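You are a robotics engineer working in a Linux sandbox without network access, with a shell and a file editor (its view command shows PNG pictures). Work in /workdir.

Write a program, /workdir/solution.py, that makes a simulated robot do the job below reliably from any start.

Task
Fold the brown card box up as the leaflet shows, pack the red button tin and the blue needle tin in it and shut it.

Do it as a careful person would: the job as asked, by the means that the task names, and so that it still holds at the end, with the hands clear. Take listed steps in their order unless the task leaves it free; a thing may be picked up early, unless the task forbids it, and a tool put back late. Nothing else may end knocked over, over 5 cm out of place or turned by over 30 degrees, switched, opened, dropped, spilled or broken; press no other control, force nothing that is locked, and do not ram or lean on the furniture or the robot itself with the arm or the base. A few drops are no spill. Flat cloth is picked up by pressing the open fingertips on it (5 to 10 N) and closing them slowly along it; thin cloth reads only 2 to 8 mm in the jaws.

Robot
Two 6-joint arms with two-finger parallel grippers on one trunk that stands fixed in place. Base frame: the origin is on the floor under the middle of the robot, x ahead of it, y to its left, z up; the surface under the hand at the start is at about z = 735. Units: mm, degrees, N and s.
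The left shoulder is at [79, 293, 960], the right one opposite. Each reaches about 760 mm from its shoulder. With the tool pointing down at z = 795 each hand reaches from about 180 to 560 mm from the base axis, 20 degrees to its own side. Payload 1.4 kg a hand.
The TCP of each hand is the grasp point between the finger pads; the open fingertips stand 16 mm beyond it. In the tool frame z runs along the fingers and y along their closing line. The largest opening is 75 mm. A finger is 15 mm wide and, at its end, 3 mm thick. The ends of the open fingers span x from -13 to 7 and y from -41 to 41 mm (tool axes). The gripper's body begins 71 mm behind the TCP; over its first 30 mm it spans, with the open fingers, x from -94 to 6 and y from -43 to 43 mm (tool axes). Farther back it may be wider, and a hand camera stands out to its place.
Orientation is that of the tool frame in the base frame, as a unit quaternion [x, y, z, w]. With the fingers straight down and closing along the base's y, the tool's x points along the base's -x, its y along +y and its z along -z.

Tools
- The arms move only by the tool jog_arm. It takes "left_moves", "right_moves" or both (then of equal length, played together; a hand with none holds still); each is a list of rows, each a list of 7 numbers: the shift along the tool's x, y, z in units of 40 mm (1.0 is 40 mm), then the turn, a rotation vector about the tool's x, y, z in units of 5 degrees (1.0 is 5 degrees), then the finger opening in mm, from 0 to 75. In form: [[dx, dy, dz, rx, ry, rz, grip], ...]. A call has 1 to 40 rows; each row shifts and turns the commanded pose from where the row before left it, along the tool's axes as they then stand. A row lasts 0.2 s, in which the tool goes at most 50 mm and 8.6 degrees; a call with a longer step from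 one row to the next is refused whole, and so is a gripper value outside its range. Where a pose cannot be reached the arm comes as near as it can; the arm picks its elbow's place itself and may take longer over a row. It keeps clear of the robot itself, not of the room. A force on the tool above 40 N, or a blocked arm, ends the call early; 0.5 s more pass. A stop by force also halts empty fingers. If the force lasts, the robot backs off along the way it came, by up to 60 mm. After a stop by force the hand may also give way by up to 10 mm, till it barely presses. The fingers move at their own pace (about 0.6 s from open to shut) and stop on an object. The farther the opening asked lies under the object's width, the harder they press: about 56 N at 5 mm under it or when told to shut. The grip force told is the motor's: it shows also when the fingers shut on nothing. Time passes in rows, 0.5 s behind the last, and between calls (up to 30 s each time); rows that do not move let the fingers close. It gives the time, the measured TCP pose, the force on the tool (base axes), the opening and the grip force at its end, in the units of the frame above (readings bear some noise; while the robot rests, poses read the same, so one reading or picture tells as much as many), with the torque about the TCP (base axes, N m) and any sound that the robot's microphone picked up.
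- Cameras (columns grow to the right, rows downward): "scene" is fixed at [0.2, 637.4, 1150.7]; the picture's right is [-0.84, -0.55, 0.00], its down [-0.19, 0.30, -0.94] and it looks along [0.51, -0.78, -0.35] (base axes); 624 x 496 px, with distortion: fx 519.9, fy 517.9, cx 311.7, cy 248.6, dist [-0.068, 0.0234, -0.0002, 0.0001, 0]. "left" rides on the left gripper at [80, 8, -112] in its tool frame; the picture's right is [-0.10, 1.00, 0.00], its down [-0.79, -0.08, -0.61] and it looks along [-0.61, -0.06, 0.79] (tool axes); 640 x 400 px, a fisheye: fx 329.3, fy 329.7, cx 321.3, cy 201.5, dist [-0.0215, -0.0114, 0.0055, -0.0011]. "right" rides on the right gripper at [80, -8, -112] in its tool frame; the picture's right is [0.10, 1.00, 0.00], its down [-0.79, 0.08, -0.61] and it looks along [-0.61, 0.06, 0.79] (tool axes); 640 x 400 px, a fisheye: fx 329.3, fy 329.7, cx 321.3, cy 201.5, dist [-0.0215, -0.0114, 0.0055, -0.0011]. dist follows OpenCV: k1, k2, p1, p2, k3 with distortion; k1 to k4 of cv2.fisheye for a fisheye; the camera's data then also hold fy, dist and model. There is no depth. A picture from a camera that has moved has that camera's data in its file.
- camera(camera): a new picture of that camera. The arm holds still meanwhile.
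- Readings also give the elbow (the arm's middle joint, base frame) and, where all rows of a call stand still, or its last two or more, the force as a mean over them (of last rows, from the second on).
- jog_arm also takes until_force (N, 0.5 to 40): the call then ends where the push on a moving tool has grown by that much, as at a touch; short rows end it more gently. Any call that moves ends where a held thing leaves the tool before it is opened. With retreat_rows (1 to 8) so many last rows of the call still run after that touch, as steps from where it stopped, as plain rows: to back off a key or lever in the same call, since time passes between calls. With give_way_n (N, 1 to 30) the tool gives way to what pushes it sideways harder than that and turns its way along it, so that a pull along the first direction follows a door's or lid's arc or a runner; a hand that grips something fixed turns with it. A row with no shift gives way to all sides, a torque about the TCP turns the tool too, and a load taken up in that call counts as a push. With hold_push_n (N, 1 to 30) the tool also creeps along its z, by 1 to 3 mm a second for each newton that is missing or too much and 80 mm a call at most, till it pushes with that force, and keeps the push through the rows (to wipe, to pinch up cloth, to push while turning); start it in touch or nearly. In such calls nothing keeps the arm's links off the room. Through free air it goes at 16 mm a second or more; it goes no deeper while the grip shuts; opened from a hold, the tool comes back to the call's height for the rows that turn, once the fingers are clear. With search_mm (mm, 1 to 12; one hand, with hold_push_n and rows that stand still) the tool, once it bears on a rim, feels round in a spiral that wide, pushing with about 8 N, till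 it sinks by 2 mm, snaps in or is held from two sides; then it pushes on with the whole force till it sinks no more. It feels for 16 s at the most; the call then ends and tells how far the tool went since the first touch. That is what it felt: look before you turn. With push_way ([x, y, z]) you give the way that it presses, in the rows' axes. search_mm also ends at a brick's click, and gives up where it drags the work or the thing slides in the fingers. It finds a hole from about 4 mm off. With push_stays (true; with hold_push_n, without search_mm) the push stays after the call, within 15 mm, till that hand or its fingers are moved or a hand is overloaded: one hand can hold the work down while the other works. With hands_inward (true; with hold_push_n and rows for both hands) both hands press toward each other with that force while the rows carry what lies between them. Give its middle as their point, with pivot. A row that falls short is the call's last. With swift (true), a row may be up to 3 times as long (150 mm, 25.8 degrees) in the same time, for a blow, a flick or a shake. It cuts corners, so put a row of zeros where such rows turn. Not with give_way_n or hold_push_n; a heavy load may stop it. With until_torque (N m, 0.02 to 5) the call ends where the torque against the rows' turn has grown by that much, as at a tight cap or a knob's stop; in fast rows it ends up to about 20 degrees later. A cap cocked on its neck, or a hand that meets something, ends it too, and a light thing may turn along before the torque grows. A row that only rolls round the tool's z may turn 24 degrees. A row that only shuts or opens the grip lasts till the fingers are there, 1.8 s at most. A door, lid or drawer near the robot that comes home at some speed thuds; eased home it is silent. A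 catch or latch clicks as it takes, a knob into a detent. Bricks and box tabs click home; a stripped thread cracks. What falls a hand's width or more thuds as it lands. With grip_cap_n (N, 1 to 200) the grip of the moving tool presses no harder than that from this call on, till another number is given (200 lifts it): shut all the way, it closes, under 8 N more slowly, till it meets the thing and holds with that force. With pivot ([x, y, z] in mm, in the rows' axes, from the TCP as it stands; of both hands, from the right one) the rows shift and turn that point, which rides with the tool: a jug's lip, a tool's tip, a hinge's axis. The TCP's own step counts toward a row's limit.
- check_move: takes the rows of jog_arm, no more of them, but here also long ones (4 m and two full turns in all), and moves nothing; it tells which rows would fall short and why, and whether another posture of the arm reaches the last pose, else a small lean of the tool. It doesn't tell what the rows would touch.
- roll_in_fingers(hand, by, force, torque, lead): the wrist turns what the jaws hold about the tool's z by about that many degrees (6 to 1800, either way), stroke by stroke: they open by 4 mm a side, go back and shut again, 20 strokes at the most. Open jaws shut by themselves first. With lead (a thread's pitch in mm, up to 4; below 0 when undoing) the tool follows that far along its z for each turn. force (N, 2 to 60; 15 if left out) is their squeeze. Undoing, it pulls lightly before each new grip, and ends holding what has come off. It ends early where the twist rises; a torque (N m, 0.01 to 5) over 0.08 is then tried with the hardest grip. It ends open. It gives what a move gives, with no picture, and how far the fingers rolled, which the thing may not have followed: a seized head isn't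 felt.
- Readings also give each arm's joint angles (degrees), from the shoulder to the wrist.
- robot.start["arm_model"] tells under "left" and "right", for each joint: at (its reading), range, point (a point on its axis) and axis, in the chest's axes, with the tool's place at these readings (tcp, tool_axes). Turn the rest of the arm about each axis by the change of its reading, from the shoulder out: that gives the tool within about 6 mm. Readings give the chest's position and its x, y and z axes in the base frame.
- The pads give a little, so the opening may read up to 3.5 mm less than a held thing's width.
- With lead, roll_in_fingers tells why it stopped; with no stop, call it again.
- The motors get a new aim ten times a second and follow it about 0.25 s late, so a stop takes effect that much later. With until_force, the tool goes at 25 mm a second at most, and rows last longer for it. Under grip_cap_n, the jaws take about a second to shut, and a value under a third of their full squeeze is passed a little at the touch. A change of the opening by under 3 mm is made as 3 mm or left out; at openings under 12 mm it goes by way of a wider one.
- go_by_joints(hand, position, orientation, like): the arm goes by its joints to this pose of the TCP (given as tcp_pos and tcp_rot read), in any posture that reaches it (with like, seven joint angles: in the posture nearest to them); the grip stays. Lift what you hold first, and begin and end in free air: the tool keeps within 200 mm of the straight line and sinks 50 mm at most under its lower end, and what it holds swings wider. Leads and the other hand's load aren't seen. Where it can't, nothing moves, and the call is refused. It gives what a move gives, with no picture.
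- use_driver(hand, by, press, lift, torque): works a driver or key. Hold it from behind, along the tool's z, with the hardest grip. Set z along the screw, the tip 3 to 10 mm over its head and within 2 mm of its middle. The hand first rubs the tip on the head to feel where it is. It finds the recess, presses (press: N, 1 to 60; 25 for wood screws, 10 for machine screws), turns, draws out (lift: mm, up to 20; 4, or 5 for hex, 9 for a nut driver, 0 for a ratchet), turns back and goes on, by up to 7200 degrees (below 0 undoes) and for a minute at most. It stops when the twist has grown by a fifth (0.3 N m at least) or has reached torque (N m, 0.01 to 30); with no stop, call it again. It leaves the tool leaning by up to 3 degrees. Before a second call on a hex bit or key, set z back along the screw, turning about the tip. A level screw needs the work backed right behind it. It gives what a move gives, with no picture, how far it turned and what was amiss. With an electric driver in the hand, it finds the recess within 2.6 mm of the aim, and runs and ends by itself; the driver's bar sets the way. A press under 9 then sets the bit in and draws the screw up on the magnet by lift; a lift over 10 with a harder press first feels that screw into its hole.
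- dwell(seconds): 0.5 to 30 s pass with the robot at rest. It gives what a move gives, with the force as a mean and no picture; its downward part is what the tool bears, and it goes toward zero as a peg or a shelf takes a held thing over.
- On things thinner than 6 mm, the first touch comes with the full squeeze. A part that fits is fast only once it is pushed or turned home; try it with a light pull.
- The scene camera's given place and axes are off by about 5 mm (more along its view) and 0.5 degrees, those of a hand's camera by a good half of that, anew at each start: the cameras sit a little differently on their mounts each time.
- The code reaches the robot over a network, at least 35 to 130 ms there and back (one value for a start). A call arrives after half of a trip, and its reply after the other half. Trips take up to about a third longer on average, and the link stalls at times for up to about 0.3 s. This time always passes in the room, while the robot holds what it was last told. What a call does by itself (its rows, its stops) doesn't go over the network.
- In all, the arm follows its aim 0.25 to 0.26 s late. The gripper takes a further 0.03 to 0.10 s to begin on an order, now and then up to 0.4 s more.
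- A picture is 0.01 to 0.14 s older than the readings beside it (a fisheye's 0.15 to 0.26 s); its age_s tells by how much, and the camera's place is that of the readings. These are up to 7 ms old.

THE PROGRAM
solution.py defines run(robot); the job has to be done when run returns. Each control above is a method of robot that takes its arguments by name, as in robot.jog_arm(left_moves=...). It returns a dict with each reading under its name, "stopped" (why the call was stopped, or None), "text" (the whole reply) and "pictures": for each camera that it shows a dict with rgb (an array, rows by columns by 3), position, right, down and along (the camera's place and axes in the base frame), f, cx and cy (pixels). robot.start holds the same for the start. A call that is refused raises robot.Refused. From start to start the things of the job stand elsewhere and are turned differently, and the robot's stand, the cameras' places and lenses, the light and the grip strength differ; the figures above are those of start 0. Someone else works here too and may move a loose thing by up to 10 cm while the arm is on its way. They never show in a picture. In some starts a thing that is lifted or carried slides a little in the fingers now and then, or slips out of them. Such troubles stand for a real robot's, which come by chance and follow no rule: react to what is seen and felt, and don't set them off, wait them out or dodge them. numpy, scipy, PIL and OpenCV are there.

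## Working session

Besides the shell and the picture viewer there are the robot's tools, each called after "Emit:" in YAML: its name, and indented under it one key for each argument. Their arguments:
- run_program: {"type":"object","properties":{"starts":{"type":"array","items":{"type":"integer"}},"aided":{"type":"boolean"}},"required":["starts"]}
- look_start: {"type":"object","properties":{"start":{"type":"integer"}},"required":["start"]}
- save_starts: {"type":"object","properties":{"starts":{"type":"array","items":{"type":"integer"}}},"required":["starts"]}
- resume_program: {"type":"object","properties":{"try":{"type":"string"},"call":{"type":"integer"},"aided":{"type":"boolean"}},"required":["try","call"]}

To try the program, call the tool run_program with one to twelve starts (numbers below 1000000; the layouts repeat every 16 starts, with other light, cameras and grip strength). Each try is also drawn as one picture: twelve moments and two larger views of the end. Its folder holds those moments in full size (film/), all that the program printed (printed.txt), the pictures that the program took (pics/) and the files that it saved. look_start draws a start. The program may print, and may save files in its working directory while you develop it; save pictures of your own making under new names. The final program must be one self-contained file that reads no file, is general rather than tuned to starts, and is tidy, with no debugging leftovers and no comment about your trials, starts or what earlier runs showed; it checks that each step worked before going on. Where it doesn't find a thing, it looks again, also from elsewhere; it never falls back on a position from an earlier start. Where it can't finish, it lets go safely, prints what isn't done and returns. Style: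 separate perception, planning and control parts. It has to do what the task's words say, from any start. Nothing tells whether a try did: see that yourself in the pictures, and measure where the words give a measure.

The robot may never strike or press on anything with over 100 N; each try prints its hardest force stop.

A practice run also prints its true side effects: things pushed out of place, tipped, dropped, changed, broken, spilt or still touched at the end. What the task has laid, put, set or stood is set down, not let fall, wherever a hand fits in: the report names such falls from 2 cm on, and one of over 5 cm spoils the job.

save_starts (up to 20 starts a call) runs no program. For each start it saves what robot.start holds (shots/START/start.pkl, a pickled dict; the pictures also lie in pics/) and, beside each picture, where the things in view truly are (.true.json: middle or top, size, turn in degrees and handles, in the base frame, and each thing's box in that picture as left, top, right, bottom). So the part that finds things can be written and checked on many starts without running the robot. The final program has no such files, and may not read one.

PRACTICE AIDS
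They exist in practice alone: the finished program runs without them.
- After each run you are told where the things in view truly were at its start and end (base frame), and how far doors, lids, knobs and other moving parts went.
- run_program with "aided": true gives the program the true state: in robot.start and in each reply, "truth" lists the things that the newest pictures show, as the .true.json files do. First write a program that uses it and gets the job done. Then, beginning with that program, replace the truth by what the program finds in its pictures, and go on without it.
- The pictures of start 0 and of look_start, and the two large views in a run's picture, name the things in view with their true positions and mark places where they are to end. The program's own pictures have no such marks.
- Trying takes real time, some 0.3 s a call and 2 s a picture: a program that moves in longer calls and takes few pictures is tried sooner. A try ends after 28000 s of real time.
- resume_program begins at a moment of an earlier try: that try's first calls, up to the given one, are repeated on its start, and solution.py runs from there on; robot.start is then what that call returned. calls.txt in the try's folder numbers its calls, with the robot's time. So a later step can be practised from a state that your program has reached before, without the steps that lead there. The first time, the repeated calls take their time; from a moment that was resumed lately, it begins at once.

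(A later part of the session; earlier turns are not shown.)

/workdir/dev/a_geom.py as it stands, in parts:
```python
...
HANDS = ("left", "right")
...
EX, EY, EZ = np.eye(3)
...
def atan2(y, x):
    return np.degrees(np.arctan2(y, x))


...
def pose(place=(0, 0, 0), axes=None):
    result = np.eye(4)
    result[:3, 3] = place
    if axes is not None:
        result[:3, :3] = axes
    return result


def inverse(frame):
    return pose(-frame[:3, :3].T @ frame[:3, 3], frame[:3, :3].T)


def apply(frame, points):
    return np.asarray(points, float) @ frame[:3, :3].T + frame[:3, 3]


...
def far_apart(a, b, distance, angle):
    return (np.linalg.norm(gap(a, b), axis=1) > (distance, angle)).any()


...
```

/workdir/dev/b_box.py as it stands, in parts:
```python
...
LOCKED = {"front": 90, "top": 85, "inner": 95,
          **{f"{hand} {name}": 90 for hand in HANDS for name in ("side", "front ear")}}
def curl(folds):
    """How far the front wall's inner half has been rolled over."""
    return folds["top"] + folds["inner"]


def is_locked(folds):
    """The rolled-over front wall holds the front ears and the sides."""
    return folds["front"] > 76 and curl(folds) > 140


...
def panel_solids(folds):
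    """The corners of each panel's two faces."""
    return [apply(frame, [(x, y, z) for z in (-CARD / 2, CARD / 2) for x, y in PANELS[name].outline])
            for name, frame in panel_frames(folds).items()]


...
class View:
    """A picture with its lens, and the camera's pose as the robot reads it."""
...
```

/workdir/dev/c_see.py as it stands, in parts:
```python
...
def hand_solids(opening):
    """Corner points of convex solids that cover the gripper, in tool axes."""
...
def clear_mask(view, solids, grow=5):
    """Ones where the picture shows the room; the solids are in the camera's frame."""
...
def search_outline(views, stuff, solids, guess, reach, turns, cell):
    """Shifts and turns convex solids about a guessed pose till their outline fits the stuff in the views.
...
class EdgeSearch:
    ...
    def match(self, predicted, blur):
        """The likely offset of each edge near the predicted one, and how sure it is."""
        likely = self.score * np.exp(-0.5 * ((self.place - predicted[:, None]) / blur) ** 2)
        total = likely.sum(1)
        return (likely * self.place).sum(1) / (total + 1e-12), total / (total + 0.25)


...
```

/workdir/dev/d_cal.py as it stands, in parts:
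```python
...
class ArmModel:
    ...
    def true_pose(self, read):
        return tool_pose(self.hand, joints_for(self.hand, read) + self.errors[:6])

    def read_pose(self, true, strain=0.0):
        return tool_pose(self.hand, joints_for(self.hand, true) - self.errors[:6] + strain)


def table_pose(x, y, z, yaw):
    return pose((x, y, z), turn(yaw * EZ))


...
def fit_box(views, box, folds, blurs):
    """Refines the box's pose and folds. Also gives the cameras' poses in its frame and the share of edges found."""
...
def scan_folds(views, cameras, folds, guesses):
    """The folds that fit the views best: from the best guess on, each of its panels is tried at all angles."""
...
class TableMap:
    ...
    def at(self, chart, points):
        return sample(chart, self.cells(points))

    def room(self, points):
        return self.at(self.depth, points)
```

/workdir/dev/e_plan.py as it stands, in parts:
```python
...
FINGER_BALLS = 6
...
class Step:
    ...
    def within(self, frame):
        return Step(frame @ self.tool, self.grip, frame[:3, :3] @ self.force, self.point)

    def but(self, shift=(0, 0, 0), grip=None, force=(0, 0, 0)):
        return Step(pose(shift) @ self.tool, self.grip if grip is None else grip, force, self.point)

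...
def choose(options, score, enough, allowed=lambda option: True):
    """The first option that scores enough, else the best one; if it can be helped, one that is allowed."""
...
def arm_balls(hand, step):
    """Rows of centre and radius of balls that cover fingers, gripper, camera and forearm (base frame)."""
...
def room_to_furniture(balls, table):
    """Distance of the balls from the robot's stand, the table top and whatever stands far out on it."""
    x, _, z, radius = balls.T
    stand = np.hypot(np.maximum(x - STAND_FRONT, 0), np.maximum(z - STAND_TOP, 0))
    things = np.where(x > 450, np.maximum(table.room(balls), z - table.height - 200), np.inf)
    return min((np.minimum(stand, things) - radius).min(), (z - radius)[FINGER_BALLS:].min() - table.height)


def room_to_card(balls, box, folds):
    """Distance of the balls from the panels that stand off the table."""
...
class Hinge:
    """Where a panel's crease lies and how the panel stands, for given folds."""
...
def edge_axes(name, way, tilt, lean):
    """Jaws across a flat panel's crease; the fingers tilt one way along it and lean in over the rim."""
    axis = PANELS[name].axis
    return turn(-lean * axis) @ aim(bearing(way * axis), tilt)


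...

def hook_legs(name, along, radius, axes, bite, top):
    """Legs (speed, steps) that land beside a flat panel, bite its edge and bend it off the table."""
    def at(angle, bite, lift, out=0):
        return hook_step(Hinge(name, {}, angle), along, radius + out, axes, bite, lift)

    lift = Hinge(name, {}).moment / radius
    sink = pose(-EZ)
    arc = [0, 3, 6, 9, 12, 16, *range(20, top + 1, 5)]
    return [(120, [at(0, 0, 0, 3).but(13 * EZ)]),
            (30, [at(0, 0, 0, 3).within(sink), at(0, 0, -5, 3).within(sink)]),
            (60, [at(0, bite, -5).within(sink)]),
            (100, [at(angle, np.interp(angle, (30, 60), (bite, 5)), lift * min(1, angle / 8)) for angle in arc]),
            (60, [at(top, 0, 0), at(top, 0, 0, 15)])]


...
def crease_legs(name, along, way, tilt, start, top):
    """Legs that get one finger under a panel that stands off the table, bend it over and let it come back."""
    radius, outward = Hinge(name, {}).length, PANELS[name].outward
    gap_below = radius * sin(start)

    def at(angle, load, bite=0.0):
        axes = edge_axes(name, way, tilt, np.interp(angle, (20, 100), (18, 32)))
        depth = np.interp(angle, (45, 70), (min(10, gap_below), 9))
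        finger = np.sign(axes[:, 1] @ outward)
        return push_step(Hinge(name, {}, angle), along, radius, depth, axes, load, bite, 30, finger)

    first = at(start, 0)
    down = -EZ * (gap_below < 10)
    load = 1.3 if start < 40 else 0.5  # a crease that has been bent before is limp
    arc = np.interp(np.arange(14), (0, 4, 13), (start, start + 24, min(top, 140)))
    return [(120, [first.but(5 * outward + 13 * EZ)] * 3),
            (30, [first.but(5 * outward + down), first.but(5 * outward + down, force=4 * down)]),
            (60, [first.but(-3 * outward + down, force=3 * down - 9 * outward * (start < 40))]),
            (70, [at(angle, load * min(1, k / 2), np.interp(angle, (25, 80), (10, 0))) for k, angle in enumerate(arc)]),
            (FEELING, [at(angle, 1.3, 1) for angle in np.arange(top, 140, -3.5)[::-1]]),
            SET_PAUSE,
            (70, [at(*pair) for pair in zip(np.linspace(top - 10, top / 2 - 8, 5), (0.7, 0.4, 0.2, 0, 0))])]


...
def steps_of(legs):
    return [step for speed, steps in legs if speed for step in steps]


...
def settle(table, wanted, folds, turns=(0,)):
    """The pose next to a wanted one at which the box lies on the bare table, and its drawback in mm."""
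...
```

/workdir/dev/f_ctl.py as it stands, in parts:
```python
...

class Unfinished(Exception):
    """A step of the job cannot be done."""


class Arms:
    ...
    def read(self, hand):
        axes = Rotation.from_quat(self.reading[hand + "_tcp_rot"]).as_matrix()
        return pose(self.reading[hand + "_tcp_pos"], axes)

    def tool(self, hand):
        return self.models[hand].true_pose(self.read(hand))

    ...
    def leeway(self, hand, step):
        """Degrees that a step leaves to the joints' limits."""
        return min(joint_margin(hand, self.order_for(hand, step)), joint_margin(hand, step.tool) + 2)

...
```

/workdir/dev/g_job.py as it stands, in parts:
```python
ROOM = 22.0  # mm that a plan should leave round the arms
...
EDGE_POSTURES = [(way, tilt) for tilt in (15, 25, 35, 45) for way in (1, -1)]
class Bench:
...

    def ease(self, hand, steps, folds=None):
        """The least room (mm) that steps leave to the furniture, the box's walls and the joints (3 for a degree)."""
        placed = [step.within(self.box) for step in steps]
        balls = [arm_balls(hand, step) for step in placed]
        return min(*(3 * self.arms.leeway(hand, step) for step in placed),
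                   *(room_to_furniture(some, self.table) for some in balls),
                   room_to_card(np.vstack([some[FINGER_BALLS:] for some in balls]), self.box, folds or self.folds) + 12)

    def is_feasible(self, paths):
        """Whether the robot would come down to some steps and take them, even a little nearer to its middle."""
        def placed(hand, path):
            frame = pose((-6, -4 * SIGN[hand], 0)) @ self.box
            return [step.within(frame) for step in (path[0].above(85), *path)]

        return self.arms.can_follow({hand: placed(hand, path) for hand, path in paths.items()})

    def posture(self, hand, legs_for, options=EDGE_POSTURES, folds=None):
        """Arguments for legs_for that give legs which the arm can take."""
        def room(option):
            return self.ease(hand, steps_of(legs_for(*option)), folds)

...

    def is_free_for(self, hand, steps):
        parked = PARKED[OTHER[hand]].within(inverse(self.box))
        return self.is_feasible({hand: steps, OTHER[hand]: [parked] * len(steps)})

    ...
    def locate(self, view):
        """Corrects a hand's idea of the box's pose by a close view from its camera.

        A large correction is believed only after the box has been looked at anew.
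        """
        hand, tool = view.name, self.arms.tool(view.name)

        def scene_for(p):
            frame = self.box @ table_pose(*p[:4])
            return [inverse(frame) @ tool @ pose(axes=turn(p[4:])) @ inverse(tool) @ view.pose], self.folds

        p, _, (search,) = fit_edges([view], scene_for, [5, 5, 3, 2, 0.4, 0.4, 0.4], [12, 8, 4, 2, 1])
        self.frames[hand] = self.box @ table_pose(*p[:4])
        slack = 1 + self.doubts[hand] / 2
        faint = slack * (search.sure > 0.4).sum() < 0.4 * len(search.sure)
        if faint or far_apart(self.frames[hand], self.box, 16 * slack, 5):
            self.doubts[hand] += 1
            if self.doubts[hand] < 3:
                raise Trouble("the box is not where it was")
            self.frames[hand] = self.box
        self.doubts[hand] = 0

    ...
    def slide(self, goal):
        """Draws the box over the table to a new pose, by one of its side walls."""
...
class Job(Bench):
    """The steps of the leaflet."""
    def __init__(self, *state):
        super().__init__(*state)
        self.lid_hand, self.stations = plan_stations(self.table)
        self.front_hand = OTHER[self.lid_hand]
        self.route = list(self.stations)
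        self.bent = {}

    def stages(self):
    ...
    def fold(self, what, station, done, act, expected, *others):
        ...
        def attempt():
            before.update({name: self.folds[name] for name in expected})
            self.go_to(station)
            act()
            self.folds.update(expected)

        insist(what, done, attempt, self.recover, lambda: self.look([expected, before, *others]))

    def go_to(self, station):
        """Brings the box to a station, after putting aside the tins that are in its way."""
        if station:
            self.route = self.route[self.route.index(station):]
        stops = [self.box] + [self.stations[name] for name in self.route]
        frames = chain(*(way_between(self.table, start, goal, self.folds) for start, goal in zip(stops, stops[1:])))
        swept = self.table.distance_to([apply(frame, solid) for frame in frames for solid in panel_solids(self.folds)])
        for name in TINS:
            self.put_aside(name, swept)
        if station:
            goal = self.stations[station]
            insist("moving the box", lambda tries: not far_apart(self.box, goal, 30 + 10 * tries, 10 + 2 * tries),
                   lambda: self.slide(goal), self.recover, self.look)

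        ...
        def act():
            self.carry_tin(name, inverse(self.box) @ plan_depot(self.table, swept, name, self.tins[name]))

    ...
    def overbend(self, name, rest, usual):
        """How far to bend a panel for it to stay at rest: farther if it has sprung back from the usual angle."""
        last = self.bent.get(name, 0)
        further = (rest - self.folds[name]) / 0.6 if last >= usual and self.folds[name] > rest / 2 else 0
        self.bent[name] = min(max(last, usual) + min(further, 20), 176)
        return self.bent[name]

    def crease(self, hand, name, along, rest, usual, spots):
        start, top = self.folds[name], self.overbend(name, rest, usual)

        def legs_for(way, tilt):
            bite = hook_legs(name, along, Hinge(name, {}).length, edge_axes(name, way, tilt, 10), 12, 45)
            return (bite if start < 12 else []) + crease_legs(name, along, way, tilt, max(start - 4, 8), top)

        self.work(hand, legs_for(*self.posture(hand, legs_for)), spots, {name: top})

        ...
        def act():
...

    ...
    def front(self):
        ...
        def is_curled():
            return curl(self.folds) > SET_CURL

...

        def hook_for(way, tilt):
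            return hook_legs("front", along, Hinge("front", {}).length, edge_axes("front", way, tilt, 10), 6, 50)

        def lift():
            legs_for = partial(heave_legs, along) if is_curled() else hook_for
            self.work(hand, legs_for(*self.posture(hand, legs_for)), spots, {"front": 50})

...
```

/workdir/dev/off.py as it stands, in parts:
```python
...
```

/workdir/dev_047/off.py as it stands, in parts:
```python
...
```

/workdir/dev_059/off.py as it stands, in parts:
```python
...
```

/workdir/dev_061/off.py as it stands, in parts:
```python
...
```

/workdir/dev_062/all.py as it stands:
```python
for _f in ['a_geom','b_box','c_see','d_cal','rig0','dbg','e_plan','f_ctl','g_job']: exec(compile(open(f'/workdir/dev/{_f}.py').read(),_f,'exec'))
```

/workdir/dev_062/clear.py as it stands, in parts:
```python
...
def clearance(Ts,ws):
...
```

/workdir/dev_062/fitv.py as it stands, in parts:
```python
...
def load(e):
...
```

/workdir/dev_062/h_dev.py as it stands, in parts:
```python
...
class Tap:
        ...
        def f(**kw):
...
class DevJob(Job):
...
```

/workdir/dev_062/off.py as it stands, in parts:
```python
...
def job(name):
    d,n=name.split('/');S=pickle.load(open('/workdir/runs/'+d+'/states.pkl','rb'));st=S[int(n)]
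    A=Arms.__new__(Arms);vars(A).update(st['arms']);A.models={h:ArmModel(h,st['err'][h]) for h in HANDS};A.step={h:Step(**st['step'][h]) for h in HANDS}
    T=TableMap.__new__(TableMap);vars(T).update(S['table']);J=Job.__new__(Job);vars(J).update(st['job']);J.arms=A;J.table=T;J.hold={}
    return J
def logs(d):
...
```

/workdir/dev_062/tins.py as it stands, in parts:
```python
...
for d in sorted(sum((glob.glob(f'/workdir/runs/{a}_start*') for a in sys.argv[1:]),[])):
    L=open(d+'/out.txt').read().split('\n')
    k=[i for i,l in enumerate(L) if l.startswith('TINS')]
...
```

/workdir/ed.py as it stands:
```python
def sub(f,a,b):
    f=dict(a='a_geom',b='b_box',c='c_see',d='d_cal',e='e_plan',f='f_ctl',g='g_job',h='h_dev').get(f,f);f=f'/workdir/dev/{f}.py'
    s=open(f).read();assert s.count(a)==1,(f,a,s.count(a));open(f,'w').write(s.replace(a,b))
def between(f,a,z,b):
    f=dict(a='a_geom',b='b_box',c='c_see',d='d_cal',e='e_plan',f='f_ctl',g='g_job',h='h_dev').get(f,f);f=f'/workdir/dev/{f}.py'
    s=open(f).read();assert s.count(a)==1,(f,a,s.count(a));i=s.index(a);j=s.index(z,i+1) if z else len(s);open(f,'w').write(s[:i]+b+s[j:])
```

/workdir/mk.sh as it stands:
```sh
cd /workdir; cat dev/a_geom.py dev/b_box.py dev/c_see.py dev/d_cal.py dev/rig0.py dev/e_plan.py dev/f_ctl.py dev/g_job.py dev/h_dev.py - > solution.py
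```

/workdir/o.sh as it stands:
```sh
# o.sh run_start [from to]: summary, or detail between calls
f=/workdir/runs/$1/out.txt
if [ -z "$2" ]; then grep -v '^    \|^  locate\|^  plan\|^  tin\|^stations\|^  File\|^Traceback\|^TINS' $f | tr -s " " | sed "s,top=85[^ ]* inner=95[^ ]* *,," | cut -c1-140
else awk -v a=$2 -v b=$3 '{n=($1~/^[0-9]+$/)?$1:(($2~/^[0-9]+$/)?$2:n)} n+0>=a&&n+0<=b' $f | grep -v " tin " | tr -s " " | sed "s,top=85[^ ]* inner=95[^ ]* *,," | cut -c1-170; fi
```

```bash
cd /workdir && sh o.sh 064_start34 361 465 | sed 's/ls=90 //;s/rs=90 //;s/ *[a-z]*=8[89] / /g' | cut -c1-150; python3 - <<'EOF'
exec(open('/workdir/dev/off.py').read())
J=job('064_start34/445')
for h in HANDS: print(h,J.arms.models[h].errors.round(1),J.arms.sag[h].round(1))
print(J.box[:3,3])
EOF
```

```text
 locate 367 l [4.2 1. 1.7 0.4] 86/86
 locate 368 r [ 3.7 -1.3 -0.9 0.5] 69/71
 369 r [185.8 -43.4 -4.1] e[-4.2 -3.4 -4.1] F[ 2 0 18] <372 7 737 y3 t0>
 370 l [188.4 115.4 -2.2] e[-1.6 0. -0.2] F[ 5 -2 6] 
 371 l [187.1 104.2 -2. ] e[-2.9 -2.8 -0. ] F[-7 14 6] 
 372 l [190.3 68.9 23.4] e[ 0.3 -29.5 -2.2] F[ 7 -3 -1] lw=6
 373 l [190.6 109.5 36.3] e[ 0.6 -2.2 -2.6] F[ 5 -3 0] 
 374 l [188.8 116.2 9.8] e[-1.2 0.8 -2. ] F[ 8 -2 -1] w40.0/0.1N 
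 375 l [188.2 116.1 -2.5] e[-1.8 0.7 -0.3] F[0 0 5] 
 376 l [187.5 104.3 -1.2] e[-2.5 -3.2 1. ] F[-5 10 5] 
 377 l [188.8 47.3 21.8] e[-1.2 -0.8 -0.1] F[-1 2 3] lw=135
 378 l [188.6 46.8 20.8] e[-1.4 -1. -0.9] F[3 1 4] lw=137
 379 l [188.8 45.7 19. ] e[-1.2 -0.9 -1.3] F[-7 2 4] lw=141
 380 l [188.7 44.8 17.5] e[-1.3 -0.6 -1.2] F[-6 5 4] lw=144
 381 l [188.6 44. 16.7] e[-1.4 -0.3 -0.4] F[0 1 6] lw=147
 382 l [188.6 42.8 14.5] e[-1.4 -0.5 -0.9] F[-3 2 6] lw=151
 383 l [188.9 42.3 12.7] e[-1.1 -0.3 -1.2] F[-5 3 5] lw=155
 384 l [189.1 41.6 10.9] e[-0.9 -0.1 -1.3] F[1 0 4] lw=159
 385 l [189.2 41. 9.1] e[-0.8 -0. -1.5] F[3 0 4] lw=164
 387 l [189.8 79.6 30.2] e[-0.2 -1.8 -0.2] F[ 6 -3 -1] lw=97
LOOK 393 t637 [359 -5 y1]<372 8 y3> q0.67 lw=96/97
 plan r ease 36 z[ 0.3 0.2 -1. ]; hold [190. 25.] ease 9 apart 30 card -3 fing 5 z[ 0.5 -0.5 -0.7]
 locate 400 r [15.4 -5.6 -0.7 -0.6] 79/92
folding up the lid's right wing: the box is not where it was
LOOK 412 t663 [361 -4 y0]<372 8 y3> q0.70 rw=0/0
 plan r ease 34 z[ 0.3 0.2 -1. ]; hold [190. 25.] ease 17 apart 27 card -5 fing 3 z[ 0.7 -0.1 -0.7]
 locate 419 r [13.5 -5.6 0.1 -0.4] 90/97
 locate 420 l [ 7.2 -6.3 0.7 1.5] 74/117
 421 l [185.4 26.5 -4.2] e[-4.6 1.5 -4.2] F[ 0 0 16] <373 7 737 y3 t0>
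 422 r [ 189.6 -114.3 -0.1] e[-0.4 1.1 1.9] F[4 2 8] 
 423 r [191. -66. 1.9] e[ 1. 41. 3.9] F[-9 -5 4] <373 6 737 y2 t0>
 424 r [192.3 -65.5 27.7] e[ 2.3 32.9 2.1] F[-10 -4 0] <373 5 737 y2 t0>
 425 r [ 189.1 -110. 36.1] e[-0.9 1.7 -2.8] F[10 4 -1] 
 426 r [ 187.6 -116.4 8.4] e[-2.4 -0.9 -3.4] F[-2 -1 -1] w39.9/0.1N 
 427 r [ 189.4 -116.8 -2.2] e[-0.6 -1.4 0. ] F[-6 -2 5] 
 428 r [ 188.9 -108. -1. ] e[-1.1 -0.5 1.2] F[ 1 -11 4] 
 429 r [185.8 -42.5 21.3] e[-4.2 5.5 -0.6] F[-7 -2 1] 
 430 r [185.7 -44.8 19. ] e[-4.3 3.1 -2.8] F[-9 -4 2] 
 431 r [185.4 -45.2 16.9] e[-4.6 1.3 -3.4] F[-5 -1 1] 
 432 r [185.3 -45. 15.2] e[-4.7 0.3 -3.6] F[-1 -1 2] 
 433 r [184.9 -45.3 12.5] e[-5.1 -1. -4.6] F[-1 -1 1] 
 434 r [184.9 -45.7 9.9] e[-5.1 -2.4 -5.5] F[ 1 -1 1] 
 435 r [184.2 -46.3 7.6] e[-5.8 -3.8 -6.4] F[-2 -1 0] 
 436 r [184.4 -46.6 5.1] e[-5.6 -4.9 -7.1] F[-3 -2 2] 
 437 r [183.8 -46.5 2.5] e[-6.2 -5.5 -8.2] F[7 2 2] 
 439 r [188.7 -79.8 28.4] e[-1.3 1.6 -2. ] F[10 3 -1] 
LOOK 445 t714 [360 -6 y0]<373 5 y2> q0.68 rw=0/0
 plan r ease 36 z[ 0.3 0.2 -1. ]; hold [190. 25.] ease 17 apart 27 card -6 fing 3 z[ 0.7 -0.1 -0.7]
 locate 452 r [15.4 -6.6 0.2 -0.6] 89/98
folding up the lid's right wing: the box is not where it was
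LOOK 464 t736 [361 -7 y0]<373 5 y2> q0.68 rw=0/0
 plan r ease 36 z[ 0.3 0.2 -1. ]; hold [190. 10.] ease 16 apart 16 card 4 fing 5 z[ 0.2 -0.7 -0.7]
left [ 1.1 -0.2  0.4 -1.1 -2.7  0.8  1.8 -1.5 -0.3 -0.2 -0.2  0.2] [ 1.6  1.3 -0. ]
right [-2.7  0.   1.   3.8 -0.5 -1.2  4.2 -0.2 -7.2 -0.2 -0.2  0.1] [-0.1 -0.8 -0.1]
[360.1  -6.  735.4]
```

```bash
cd /workdir && cat dev/off.py && python3 - <<'EOF'
exec(open('/workdir/dev/off.py').read())
import glob,pickle,re
for d in sorted(glob.glob('runs/06[14]_start*')+glob.glob('runs/059_start*')):
    try: S=pickle.load(open(d+'/states.pkl','rb'))
    except Exception as e: continue
    st=S[min(k for k in S if k!='table')]
    L=open(d+'/out.txt').read()
    print(d[5:],*[st['err'][h][6:9].round(1) for h in HANDS],end=' | ')
    # hook landings and bites: where the tip rests after the bite against the edge
    for m in re.finditer(r'\n +\d+ ([lr]) \[ ?(\S+) (\S+) (\S+) ?\] e\[.*?\] F\[.*?\].*\n +\d+ \1 \[ ?(\S+) (\S+) (\S+) ?\] e',L.replace('\n  ','\n  ')):
        pass
    rows=[(l.split()[1],np.array(re.search(r'\[(.*?)\]',l)[1].split(),float)) for l in L.splitlines() if re.match(r' +\d+ [lr] \[',l)]
    for (h,a),(h2,b) in zip(rows,rows[1:]):
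        if h==h2 and a[2]<2.5 and b[2]<4:
            if abs(a[0])<6 and abs(abs(a[1])-128.5)<1.6: print(f'{h}S{abs(b[1])-125.5:.0f}/{a[2]:.1f}',end=' ')
            if abs(a[0]-190)<6 and abs(abs(a[1])-115)<1.3: print(f'{h}W{abs(b[1])-112.4:.0f}/{a[2]:.1f}',end=' ')
            if abs(a[1])<6 and abs(a[0]-309)<2: print(f'{h}F{b[0]-306:.0f}/{a[2]:.1f}',end=' ')
    print()
EOF
```

```text
exec(open('/workdir/dev/all.py').read())
import pickle
np.set_printoptions(precision=1,suppress=True,linewidth=170)
def job(name):
    d,n=name.split('/');S=pickle.load(open('/workdir/runs/'+d+'/states.pkl','rb'));st=S[int(n)]
    A=Arms.__new__(Arms);vars(A).update(st['arms']);A.models={h:ArmModel(h,st['err'][h]) for h in HANDS};A.step={h:Step(**st['step'][h]) for h in HANDS}
    T=TableMap.__new__(TableMap);vars(T).update(S['table']);J=Job.__new__(Job);vars(J).update(st['job']);J.arms=A;J.table=T;J.hold={}
    return J
def logs(d):
    L=pickle.load(open(f'/workdir/runs/{d}/log.pkl','rb'))
    for e in L:
        V=[]
        for x in e['views']: v=View.__new__(View);vars(v).update(x);v.smooth=cv2.blur(v.rgb,(3,3));v.clear=np.float32(v.clear);V.append(v)
        e['views']=V
    return L
059_start16 [ 0.6 -1.8 -0.8] [-1.1 -0.1 -0.3] | lS-6/-1.8 lS-8/-1.6 rS-5/-1.8 rS1/-1.6 rW-9/-2.2 rW-8/-1.9 rF-8/-2.1 rF-10/-1.7 
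059_start18 [-0.7 -2.8  1.5] [-4.5  1.6  4.7] | lS-5/-1.2 lS-8/-1.2 rS-7/-1.3 rS-7/-1.4 rW-7/-2.4 rF-8/-2.2 rF-8/-1.5 
059_start19 [-1.  -1.2 -2.1] [-1.9 -0.2  4.7] | lS-9/-1.7 lS-10/-1.8 rS-5/-1.2 lW-8/-1.5 rF-8/-1.6 rF-8/-1.7 
059_start21 [-0.9 -2.   2.3] [1.3 4.1 2.7] | lS-6/-1.4 lS-1/-1.0 rS-6/-0.8 rS-8/-0.9 lW-7/-2.2 lW-7/-2.7 rW-8/-2.2 rF-30/0.2 rF-7/-1.9 rF-8/-1.1 
059_start23 [-2.4  1.3  1.9] [-0.4  1.   1.7] | lS-5/-1.1 lS-1/-0.5 rS-8/-2.3 rS-9/-1.7 lW-9/-2.0 lW-7/-2.0 rW-9/-0.4 rW-8/-0.5 rF-8/-1.3 rF-10/-1.0 
059_start24 [ 1.  -1.1  0.7] [ 2.   0.4 -3.1] | lS-6/-1.3 lS-7/-1.1 rS-2/-0.8 rS-1/-0.7 rW-8/-1.3 rW-8/-1.1 rF-8/-1.5 rF-8/-1.3 
059_start26 [-3.7 -4.4  3.8] [ 1.9 -0.3  1.3] | lS-6/-1.9 lS-8/-1.3 rS-6/-1.3 rS-1/-1.2 lW-8/-1.7 lW-8/-1.4 rF-14/0.0 rF-14/0.2 rF-32/1.0 rF-7/-1.0 rF-9/-1.2 
059_start30 [-1.7  0.   2.2] [1.3 1.2 0.7] | lS-8/-1.9 lS-10/-1.6 rS-5/-0.6 rS-1/-0.7 lW-7/-1.9 rF-7/-1.8 rF-8/-1.4 
061_start18 [-0.7 -2.8  1.5] [-4.5  1.6  4.7] | lS-5/-1.2 lS-8/-0.9 rS-6/-1.5 rS-7/-1.2 lW-8/-2.8 rW-6/-1.8 rF-7/-2.0 rF-8/-1.6 
061_start20 [-3.5 -3.8  3.2] [ 2.5 -0.7 -2.3] | lS-7/-1.4 rS-7/-1.2 rW-8/-2.0 rF-10/-0.4 rF-30/0.6 rF-27/0.6 rF-8/-0.2 rF-7/-1.2 
061_start24 [ 1.1 -1.1  0.6] [ 2.1  0.4 -3.4] | lS-6/-1.6 lS-7/-1.6 rS-2/-0.8 rS-0/-1.2 lW-9/-2.7 rF-7/-1.8 rF-8/-1.4 
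061_start25 [-0.6 -0.5 -0.7] [ 2.7  0.3 -2.2] | lS-5/-1.4 lS-6/-1.3 rS-6/-1.1 rS-7/-0.5 lW-6/-2.0 rW-9/-1.8 rF-7/-2.2 rF-8/-1.4 
061_start27 [ 0.8 -2.2 -2.6] [1.5 4.6 2.4] | lS-5/-0.3 lS-4/-0.2 rS-6/-1.7 rS-7/-1.2 lW-8/-1.5 lW-8/-2.0 rW-6/-1.7 rF-8/-2.1 rF-9/-1.6 
061_start30 [-1.8  0.   2.3] [1.4 1.3 0.5] | lS-8/-1.8 lS-10/-1.6 rS-5/-1.2 rS-1/-1.0 rW-8/-0.7 rW-6/-1.4 rF-7/-1.7 
064_start34 [ 1.8 -1.5 -0.3] [ 4.2 -0.2 -7.2] | lS-5/-1.1 lS-8/-0.8 rS-5/-1.2 rS-5/-0.8 lW-8/-2.2 lW-8/-2.5 rW-46/-0.1 rW-31/-0.1 rW-28/-0.0 rW-5/-2.2 
064_start35 [1.7 0.1 2.3] [ 2.8 -0.2 -6.9] | lS-6/-1.5 lS-7/-1.1 rS-4/-1.1 rS-6/-0.9 lW-24/-0.6 lW-6/-1.8 lW-7/-2.1 rW-7/-1.5 rF-6/-0.7 rF-7/-0.4 
064_start36 [-7.  -2.6  3.3] [-2.7  1.5  6.3] | lS-7/-1.8 lS-7/-1.7 rS-5/-0.8 rW-8/-2.5 rF-8/-2.3 rF-9/-1.8 
```

```bash
cd /workdir; awk '{printf "%s%s ", ($4=="camera"?$1:""), substr($4,1,1)=="c"?($4=="camera"?"P":"c"):substr($4,1,1)}' runs/063_start36/calls.txt | sed 's/ //g' | sed 's/P/P /g' | tail -c 520; echo; ls runs/063_start36/pics | grep png | tail -32 | tr '\n' ' '; sh o.sh 064_start36 | sed -n 12,18p
```

```text
38P jjdjcjjj147P 148P ccjjj154P 155P jjdjcjjj164P 165P ccjjj171P 172P jjdjcjjj181P 182P ccjjj188P jjjcjjj196P 197P ccjjj203P 204P jjdjcjjj213P 214P ccjjj220P 221P jjdjcjjj230P 231P ccjjj237P jjjcjjj245P 246P cccjjj253P 254P jjjjjcjjj264P 265P cccjjj272P 273P jjjjjcjjj283P 284P cccjjj291P 292P jjjjjjjjjjjcjjj308P 309P cccjjj316P 317P jjjjjjjjjcjjj331P 332P cccjjj339P 340P jjjjjjjjjcjjj354P 355P cccjjj362P 363P jjjjjjjjjcjjj377P 378P cccjjj385P 386P jjjjjjjjjcjjj400P 401P cccjjj408P 409P jjjjjjjjjcjjj423P 424P cjjcjj
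292_left.png 293_right.png 304_left.png 305_right.png 312_left.png 313_right.png 324_left.png 325_right.png 332_left.png 333_right.png 351_left.png 352_right.png 359_left.png 360_right.png 375_left.png 376_right.png 384_left.png 385_right.png 400_left.png 401_right.png 408_left.png 409_right.png 424_left.png 425_right.png 433_left.png 434_right.png 448_left.png 449_right.png 457_left.png 458_right.png 472_left.png 473_right.png LOOK 229 t383 [433 1 y-54]<442 -3 y-55> q0.74
LOOK 248 t406 [432 2 y-54]<442 -3 y-55> q0.75 front=2/1
LOOK 267 t429 [432 2 y-54]<442 -3 y-55> q0.77 front=16/16
!! 283 ['heard: click, click']
LOOK 292 t474 [432 5 y-55]<444 -3 y-56> q0.68 front=90/90 
LOOK 310 t508 [434 4 y-55]<444 -3 y-56> q0.81
LOOK 325 t529 [352 2 y-1]<363 -3 y-1> q0.77
```

```bash
cd /workdir && cat >> dev/off.py <<'EOF'
import json
def pic_views(run,names,J,like,opening=0):
    """views from an unaided run's pics, with arm models of job J and camera seats from logged views `like`"""
    seat={v.name:inverse(v.read_tool)@v.read_pose for v in like};V=[]
    for n in names:
        p=json.load(open(f'/workdir/runs/{run}/pics/{n}.json'));p['rgb']=cv2.imread(f'/workdir/runs/{run}/pics/{n}.png')[...,::-1].copy()
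        v=View(p);v.name=h=n.split('_')[1];v.read_tool=v.read_pose@inverse(seat[h]);M=J.arms.models[h];v.tool=M.true_pose(v.read_tool);v.pose=v.tool@M.mount;v.table_tint=J.arms.table_tints[h];V.append(v)
    for v in V: v.clear=clear_mask(v,[apply(inverse(v.pose)@w.tool,s) for w in V for s in hand_solids(opening)])
    return V
EOF
python3 - <<'EOF'
exec(open('/workdir/dev/off.py').read())
J=job('064_start36/267');L=[e for e in logs('064_start36') if e['kind']=='look' and e['n']==292][0]
for a in (351,375,400,472):
    V=pic_views('063_start36',[f'{a}_left',f'{a+1}_right'],J,L['views'])
    box=J.box@table_pose(0,0,0,0)
    for guess in L['guesses']:
        folds=L['folds']
        solids = panel_solids({**folds, **guess})
        rough, _ = search_outline(V, "card", solids, box, 160, range(-40, 41, 5), 4)
        rough, _ = search_outline(V, "card", solids, rough, 40, range(-6, 7, 2), 4)
        for start in (box, rough):
            frame, _, cameras, s0 = fit_box(V, start, {**folds, **guess}, [8, 4, 2])
            frame, F, _, share = fit_box(V, frame, scan_folds(V, cameras, folds, L['guesses']), [4, 2, 1])
            print(a,frame[:2,3],[round(F[k]) for k in ('front','top','inner')],round(s0,2),round(share,3),end=' |')
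        print()
cv2.imwrite('/workdir/v/a1.png',np.hstack([cv2.imread(f'/workdir/runs/063_start36/pics/{n}.png') for n in ('351_left','352_right')]))
EOF
```

```text
351 [434.    6.1] [90, 85, 95] 0.84 0.671 |351 [434.    6.1] [90, 85, 95] 0.84 0.671 |
351 [434.    6.2] [90, 85, 95] 0.63 0.669 |351 [434.    6.2] [90, 85, 95] 0.64 0.669 |
351 [433.9   6.2] [90, 85, 95] 0.68 0.671 |351 [433.9   6.2] [90, 85, 95] 0.68 0.671 |
351 [433.9   6.1] [90, 85, 95] 0.67 0.669 |351 [433.9   6.1] [90, 85, 95] 0.67 0.671 |
375 [435.4   5. ] [90, 85, 95] 0.83 0.647 |375 [435.4   5. ] [90, 85, 95] 0.83 0.644 |
375 [435.5   5.1] [90, 85, 95] 0.63 0.646 |375 [435.5   5.1] [90, 85, 95] 0.63 0.646 |
375 [435.3   5. ] [90, 85, 95] 0.7 0.644 |375 [435.4   5. ] [90, 85, 95] 0.7 0.644 |
375 [435.4   5. ] [90, 85, 95] 0.68 0.642 |375 [436.5   2.8] [90, 85, 47] 0.67 0.756 |
400 [437.1   4.4] [90, 85, 95] 0.84 0.625 |400 [437.1   4.4] [90, 85, 95] 0.84 0.623 |
400 [437.2   4.7] [90, 85, 95] 0.62 0.633 |400 [437.2   4.7] [90, 85, 95] 0.62 0.633 |
400 [437.1   4.5] [90, 85, 95] 0.68 0.626 |400 [438.5   2. ] [89, 83, 42] 0.71 0.753 |
400 [437.1   4.6] [90, 85, 95] 0.66 0.631 |400 [437.1   4.6] [90, 85, 95] 0.66 0.631 |
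472 [445.4   6.1] [90, 85, 95] 0.84 0.647 |472 [445.4   6.2] [90, 85, 95] 0.84 0.646 |
472 [445.4   6.1] [90, 85, 95] 0.63 0.646 |472 [445.4   6.1] [90, 85, 95] 0.63 0.648 |
472 [445.3   6.1] [90, 85, 95] 0.69 0.649 |472 [445.4   6.1] [90, 85, 95] 0.7 0.647 |
472 [445.3   6.1] [90, 85, 95] 0.66 0.646 |472 [445.4   6.1] [90, 85, 95] 0.66 0.647 |
```

View /workdir/v/a1.png

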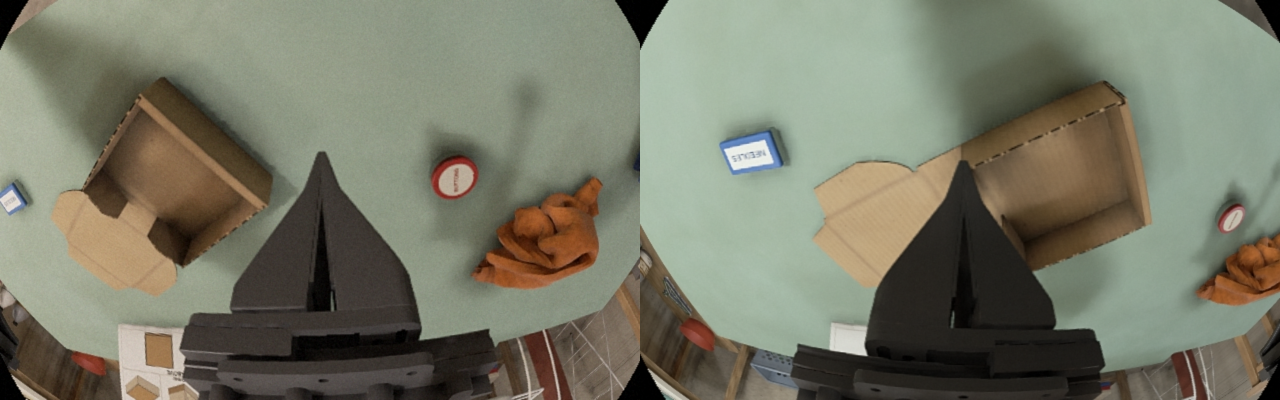

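```bash
cd /workdir && cat > /tmp/e.py <<'EOF'
exec(open('/workdir/ed.py').read())
sub('b','''    """The rolled-over front wall holds the front ears and the sides."""
    return folds["front"] > 76 and curl(folds) > 140''','''    """A rolled-over front wall stays upright only when it is locked; it then holds the front ears and the sides."""
    return folds["front"] > 76 and curl(folds) > 90''')
EOF
python3 /tmp/e.py; cat > /tmp/m.py <<'EOF'
exec(open('/workdir/dev/off.py').read())
import re
n=[int(l.split()[1]) for l in open('runs/064_start35/out.txt') if l.startswith('LOOK')]
J=job(f'064_start35/{n[-2]}');print(J.box[:3,3],atan2(J.box[1,0],J.box[0,0]),J.stations['lid'][:3,3],{k:round(J.folds[k]) for k in('back','lid','flap')})
def parts(h,steps,folds=None):
    placed=[s.within(J.box) for s in steps];balls=[arm_balls(h,s) for s in placed]
    return np.array([min(3*J.arms.leeway(h,s) for s in placed),min(room_to_furniture(b,J.table) for b in balls),room_to_card(np.vstack([b[FINGER_BALLS:] for b in balls]),J.box,folds or J.folds)+12])
z=J.box[2,3]
def best(h,f,folds=None):
    p=max((parts(h,steps_of(f(*o))[::2]+steps_of(f(*o))[-1:],folds) for o in EDGE_POSTURES),key=min);return f'{min(p):3.0f}{"jfc"[p.argmin()]}'
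for yaw in (-58,-68,-78):
  for y in (0,30,60,90):
    print(yaw,y,end=': ')
    for x in (370,400,430):
        J.box=table_pose(x,y,z,yaw)
        print(best('right',partial(raise_legs,J.folds)),best('right',partial(lower_legs,{**J.folds,'back':42,'lid':4}),LOCKED),best('left',tuck_legs,LOCKED),end=' | ')
    print()
EOF
python3 /tmp/m.py
```

```text
[402.6  44.  733.1] -67.74247522691799 [400.   50.  733.1] {'back': 6, 'lid': 2, 'flap': 61}
-58 0: -49f  44f   7j | -55j  21f  35f | -57f  13f  65f | 
-58 30: -22f  48f   5f | -44j  43f  35f | -71f  22f  65f | 
-58 60:  -1f  59c   5f | -25f  47f  35f | -50f  44f  65f | 
-58 90:   8f  73c   5f |  -1f  59c  35f | -23f  47f  65f | 
-68 0:   8f  59f  25f | -13f  47c  55f | -46f  39f  85f | 
-68 30:   8f  61f  25f |  -3f  58f  55f | -24f  47c  85f | 
-68 60:  19f  73c  25f |   8f  61f  55f |  -1f  59f  85f | 
-68 90:  23c  76c  25f |  18f  73c  55f |   8f  60f  85f | 
-78 0:  25f  73c  51f |  23c  59c  81f |   8f  56f  84c | 
-78 30:  27f  75f  51f |  23c  73c  81f |   8f  59c  84c | 
-78 60:  29c  76c  51f |  23c  74f  81f |  23c  73c  84c | 
-78 90:  31c  76c  51f |  29c  76c  81f |  23c  74f  84c | 
```

```bash
cd /workdir && python3 - <<'EOF'
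import glob,re,numpy as np
for d in sorted(glob.glob('runs/06[14]_start*')+glob.glob('runs/059_start*')):
    L=open(d+'/out.txt').read().splitlines();print(d[5:8]+'/'+d[-2:],end=' ')
    for i,l in enumerate(L):
        if re.match(r' +\d+ [lr] \[',l):
            a=np.array(re.search(r'\[(.*?)\]',l)[1].split(),float)
            if a[0]<-181.5 and a[2]<2.5 and a[0]>-187 and 'locate' in L[i-2]:
                b=np.array(re.search(r'\[(.*?)\]',L[i+1])[1].split(),float)
                nx=next(x for x in L[i:] if x.startswith('LOOK'))
                print(f'[{-180.7-a[0]:.1f} z{a[2]:.1f}>{-180.7-b[0]:.0f}:',*[m for m in re.findall(r'(?:front|top)=-?\d+/(-?\d+)',nx)],end='] ')
    print()
EOF
```

```text
059/16 [2.8 z-1.3>-1: 2] [3.2 z-0.6>-0: 16] 
059/18 [3.1 z-1.3>0: 4] [3.3 z-0.5>0: 15] 
059/19 [3.0 z-1.0>-1: 9] 
059/21 [3.3 z-1.1>-0: 10] 
059/23 [3.4 z-0.6>0: 3] [3.3 z-0.6>-0: 15] 
059/24 [3.6 z-1.1>0: 9] 
059/26 [4.9 z-1.2>2: 10] 
059/30 [3.2 z-1.2>-0: 9] 
061/18 [3.5 z-1.1>0: 1] [3.2 z-0.5>0: 14] 
061/20 [4.0 z-0.7>0: 10] 
061/24 [4.3 z-0.8>1: 10] 
061/25 [3.0 z-1.2>-2: 3] [2.4 z-0.4>-1: 15] 
061/27 [4.2 z-0.7>1: 1] [3.2 z-1.2>-0: 16] 
061/30 [3.8 z-0.9>0: 10] 
064/34 [3.5 z-1.6>0: 1] [3.8 z-0.4>0: 15] 
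064/35 [3.7 z-1.4>0: 4] [3.6 z-0.9>-0: 16] 
064/36 [2.5 z-0.5>-1: 1] [2.7 z0.8>-0: 16] 
```

```bash
cd /workdir && cat > /tmp/e.py <<'EOF'
exec(open('/workdir/ed.py').read())
sub('e','''def hook_legs(name, along, radius, axes, bite, top):
    """Legs (speed, steps) that land beside a flat panel, bite its edge and bend it off the table."""
''','''def hook_legs(name, along, clearance, axes, bite, top):
    """Legs (speed, steps) that land clear of a flat panel, bite its edge and bend it off the table."""
    radius = Hinge(name, {}).length

''')
sub('e','''    return [(120, [at(0, 0, 0, 3).but(13 * EZ)]),
            (30, [at(0, 0, 0, 3).within(sink), at(0, 0, -5, 3).within(sink)]),
''','''    return [(120, [at(0, 0, 0, clearance).but(13 * EZ)]),
            (30, [at(0, 0, 0, clearance).within(sink), at(0, 0, -5, clearance).within(sink)]),
''')
sub('e','''    return [(120, [first.but(5 * outward + 13 * EZ)] * 3),
            (30, [first.but(5 * outward + down), first.but(5 * outward + down, force=4 * down)]),
''','''    return [(120, [first.but(7 * outward + 13 * EZ)] * 3),
            (30, [first.but(7 * outward + down), first.but(7 * outward + down, force=4 * down)]),
''')
sub('g','''        start, top = self.folds[name], self.overbend(name, rest, usual)

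        def legs_for(way, tilt):
            bite = hook_legs(name, along, Hinge(name, {}).length, edge_axes(name, way, tilt, 10), 12, 45)
''','''        start, top, clearance = self.folds[name], self.overbend(name, rest, usual), self.clearance(name, 7)

        def legs_for(way, tilt):
            bite = hook_legs(name, along, clearance, edge_axes(name, way, tilt, 10), 12, 45)
''')
sub('g','''    def crease(self, hand,''','''    def clearance(self, name, usual):
        """How far from a flat panel's edge a finger is to land: farther at each try, lest it came down on the card."""
        self.landings[name] = min(self.landings.get(name, usual - 1.5) + 1.5, 12)
        return self.landings[name]

    def crease(self, hand,''')
sub('g','''        self.bent = {}
''','''        self.bent, self.landings = {}, {}
''')
sub('g','''        def hook_for(way, tilt):
            return hook_legs("front", along, Hinge("front", {}).length, edge_axes("front", way, tilt, 10), 6, 50)

        def lift():
            legs_for = partial(heave_legs, along) if is_curled() else hook_for
''','''        def hook_for(clearance, way, tilt):
            return hook_legs("front", along, clearance, edge_axes("front", way, tilt, 10), 6, 50)

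        def lift():
            legs_for = partial(heave_legs, along) if is_curled() else partial(hook_for, self.clearance("front", 4))
''')
sub('g','''        slack = 1 + self.doubts[hand] / 2
        faint = slack * (search.sure > 0.4).sum() < 0.4 * len(search.sure)
        if faint or far_apart(self.frames[hand], self.box, 16 * slack, 5):
''','''        slack = 1 + self.doubts[hand] / 2
        share = (1 + (search.sure > 0.4).sum()) / (1 + len(search.sure))
        if slack * share < 0.4 or far_apart(self.frames[hand], self.box, slack * max(16, 28 * share), 5):
''')
sub('g','''        A large correction is believed only after the box has been looked at anew.
''','''        A large correction is believed only if most edges bear it out, or after the box has been looked at anew.
''')
between('g','    def ease(self, hand','    def is_feasible','''    def ease(self, hand, steps, folds=None, box=None):
        """The least room (mm) that steps leave to the furniture, the box's walls and the joints (3 for a degree)."""
        box = self.box if box is None else box
        placed = [step.within(box) for step in steps]
        balls = [arm_balls(hand, step) for step in placed]
        return min(*(3 * self.arms.leeway(hand, step) for step in placed),
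                   *(room_to_furniture(some, self.table) for some in balls),
                   room_to_card(np.vstack([some[FINGER_BALLS:] for some in balls]), box, folds or self.folds) + 12)

''')
between('g','''        def room(option):
            return self.ease(hand, steps_of(legs_for(*option)), folds)''','    def is_free_for','''        def room(option, box=None):
            return self.ease(hand, steps_of(legs_for(*option)), folds, box)

        best = choose(options, room, ROOM, lambda option: self.is_free_for(hand, steps_of(legs_for(*option))))
        if room(best) < -5:
            raise Cramped(hand, lambda box: max(room(option, box) for option in options))
        return best

''')
sub('f','''class Unfinished(Exception):''','''class Cramped(Trouble):
    """An arm has no room for a step; room_at tells how much it would have with the box at another pose."""

    def __init__(self, hand, room_at):
        super().__init__(f"the {hand} arm has no room")
        self.room_at = room_at


class Unfinished(Exception):''')
sub('g','''            self.go_to(station)
            act()
            self.folds.update(expected)
''','''            self.go_to(station)
            try:
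                act()
            except Cramped as cramped:
                self.make_room(cramped.room_at)
                raise
            self.folds.update(expected)
''')
sub('g','''    def go_to(self, station):''','''    def make_room(self, room_at):
        """Draws the box, once it has walls to take it by, to a place nearby that leaves the arms more room."""
        if min(self.folds[hand + " side"] for hand in HANDS) > 60:
            changes = sorted(product((0, -30, 30), (0, -30, 30), (0, -10, 10)), key=np.count_nonzero)[1:]
            places = (settle(self.table, pose((x, y, 0)) @ self.box, {**self.folds, "front": 90}, [yaw])[0]
                      for x, y, yaw in changes)
            self.stations[self.route[0]] = choose(places, room_at, ROOM - 5)
            self.go_to(None)
            self.slide(self.stations[self.route[0]])

    def go_to(self, station):''')
EOF
python3 /tmp/e.py; sh o.sh 064_start35 | tail -9; grep -n "plan r" runs/064_start35/out.txt | tail -2
```

```text
LOOK 420 t659 [361 -21 y0]<360 -22 y0> q0.64 lw=0/0
LOOK 453 t704 [361 -20 y-0]<362 -22 y0> q0.64 lw=94/98
LOOK 486 t753 [367 -19 y-0]<365 -23 y0> q0.63 rw=100/99
LOOK 501 t778 [403 47 y-68]<398 43 y-68> q0.63
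LOOK 526 t820 [402 48 y-68]<399 41 y-68> q0.58 flap=61/65 rbe=99/91
LOOK 547 t857 [403 44 y-68]<400 40 y-68> q0.61 back=6/7 lid=2/0 rw=89/89
LOOK 565 t899 [403 43 y-67]<400 40 y-68> q0.62 back=42/43 lid=5/4
DONE
real 1369 cpu 126 checks 89
302:  plan r ease 61 z[-0.4  0.  -0.9]; hold [20.  0.] ease 20 apart 27 card 8 fing 21 z[ 0.7 -0.2 -0.7]
312:  plan r ease 5 z[-0.4  0.7 -0.6]; hold [-20.   0.] ease 29 apart 44 card 4 fing 8 z[ 0.6 -0.1 -0.8]
```

```bash
cd /workdir && sh mk.sh </dev/null && python3 dev/dry.py 3 | tail -3 && sh mk.sh <<'E'
_run=run
def run(r):
    global RESUME
    late=r.start['clock']>750
    RESUME='064_start35/547' if late else '064_start34/393'
    if late: DevJob.ease=lambda s,*a,**k: Job.ease(s,*a,**k)-12*(robot.n<552)
    _run(r)
E
```

```text
DONE
real 34 cpu 35 checks 87
```

Emit:
resume_program:
  try: "064_start34"
  call: 393
  aided: true

```text
start 34: the program ran to its end; ended at 981 s after 208 calls; force stops 0; side effects: none; picture: runs/065_start34/film.png
truly, at the start (base frame, mm): brown card box middle [399.0, 91.0, 736.0], turned -87.0 degrees; red button tin middle [358.0, 321.0, 744.0], turned -97.0 degrees; brown card box inside top [400.0, 91.0, 738.0], turned -87.0 degrees; blue needle tin middle [367.0, -118.0, 744.0], turned -61.0 degrees; brown card box right front ear middle [301.0, -15.0, 736.0], turned to -0.0 degrees (shut 90.0, open 0.0); brown card box wall top middle [270.0, 85.0, 736.0], turned to -0.0 degrees (shut 90.0, open 0.0); brown card box front wall middle [297.0, 86.0, 736.0], turned to -0.0 degrees (shut 90.0, open 0.0); brown card box inner wall middle [242.0, 84.0, 736.0], turned to 0.0 degrees (shut 90.0, open 0.0); brown card box right side middle [403.0, -10.0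, 736.0], turned to -0.0 degrees (shut 90.0, open 0.0); brown card box left front ear middle [292.0, 187.0, 736.0], turned to -0.0 degrees (shut 90.0, open 0.0); brown card box left side middle [394.0, 192.0, 736.0], turned to -0.0 degrees (shut 90.0, open 0.0); brown card box right back ear middle [504.0, -6.0, 736.0], turned to 0.0 degrees (shut 90.0, open 0.0); brown card box back wall middle [500.0, 95.0, 736.0], turned to -0.0 degrees (shut 90.0, open 0.0); brown card box left back ear middle [495.0, 196.0, 736.0], turned to 0.0 degrees (shut 90.0, open 0.0); brown card box right lid wing middle [603.0, 9.0, 736.0], turned to 0.0 degrees (shut 90.0, open 0.0); brown card box lid middle [596.0, 100.0, 736.0], turned to 0.0 degrees (shut 90.0, open 0.0)
truly, at the end (base frame, mm): brown card box middle [415.0, 65.0, 736.0], turned -155.0 degrees; brown card box wall top middle [384.0, 132.0, 786.0], turned to 88.5 degrees (shut 90.0, open 0.0); brown card box lid flap middle [388.0, 125.0, 765.0], turned to 87.1 degrees (shut 90.0, open 0.0); brown card box front wall middle [383.0, 135.0, 761.0], turned to 89.4 degrees (shut 90.0, open 0.0); brown card box inner wall middle [386.0, 129.0, 761.0], turned to 90.7 degrees (shut 90.0, open 0.0); brown card box lid middle [418.0, 59.0, 785.0], turned to 92.6 degrees (shut 90.0, open 0.0); brown card box right back ear middle [401.0, -22.0, 761.0], turned to 89.8 degrees (shut 90.0, open 0.0); brown card box right lid wing middle [351.0, 32.0, 767.0], turned to 88.9 degrees (shut 90.0, open 0.0); brown card box right side middle [346.0, 34.0, 761.0], turned to 90.2 degrees (shut 90.0, open 0.0); brown card box back wall middle [447.0, -5.0, 761.0], turned to 87.4 degrees (shut 90.0, open 0.0); brown card box left side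 middle [485.0, 97.0, 761.0], turned to 90.2 degrees (shut 90.0, open 0.0)
truly, parts that move: brown card box right front ear turns from 90 (shut) to 0 (open) degrees: -0 at the start, -71.6 to 144.9 on the way, 89.6 at the end; brown card box wall top turns from 90 (shut) to 0 (open) degrees: -0 at the start, -0.2 to 97.3 on the way, 88.5 at the end; brown card box front wall turns from 90 (shut) to 0 (open) degrees: -0 at the start, -0 to 90.6 on the way, 89.4 at the end; brown card box inner wall turns from 90 (shut) to 0 (open) degrees: 0 at the start, 0 to 110.8 on the way, 90.7 at the end; brown card box right side turns from 90 (shut) to 0 (open) degrees: -0 at the start, -0 to 158.7 on the way, 90.2 at the end; brown card box left front ear turns from 90 (shut) to 0 (open) degrees: -0 at the start, -75.5 to 145 on the way, 89.6 at the end; brown card box left side turns from 90 (shut) to 0 (open) degrees: -0 at the start, -0 to 159.9 on the way, 90.2 at the end; brown card box right back ear turns from 90 (shut) to 0 (open) degrees: 0 at the start, -71.6 to 157.9 on the way, 89.8 at the end
```

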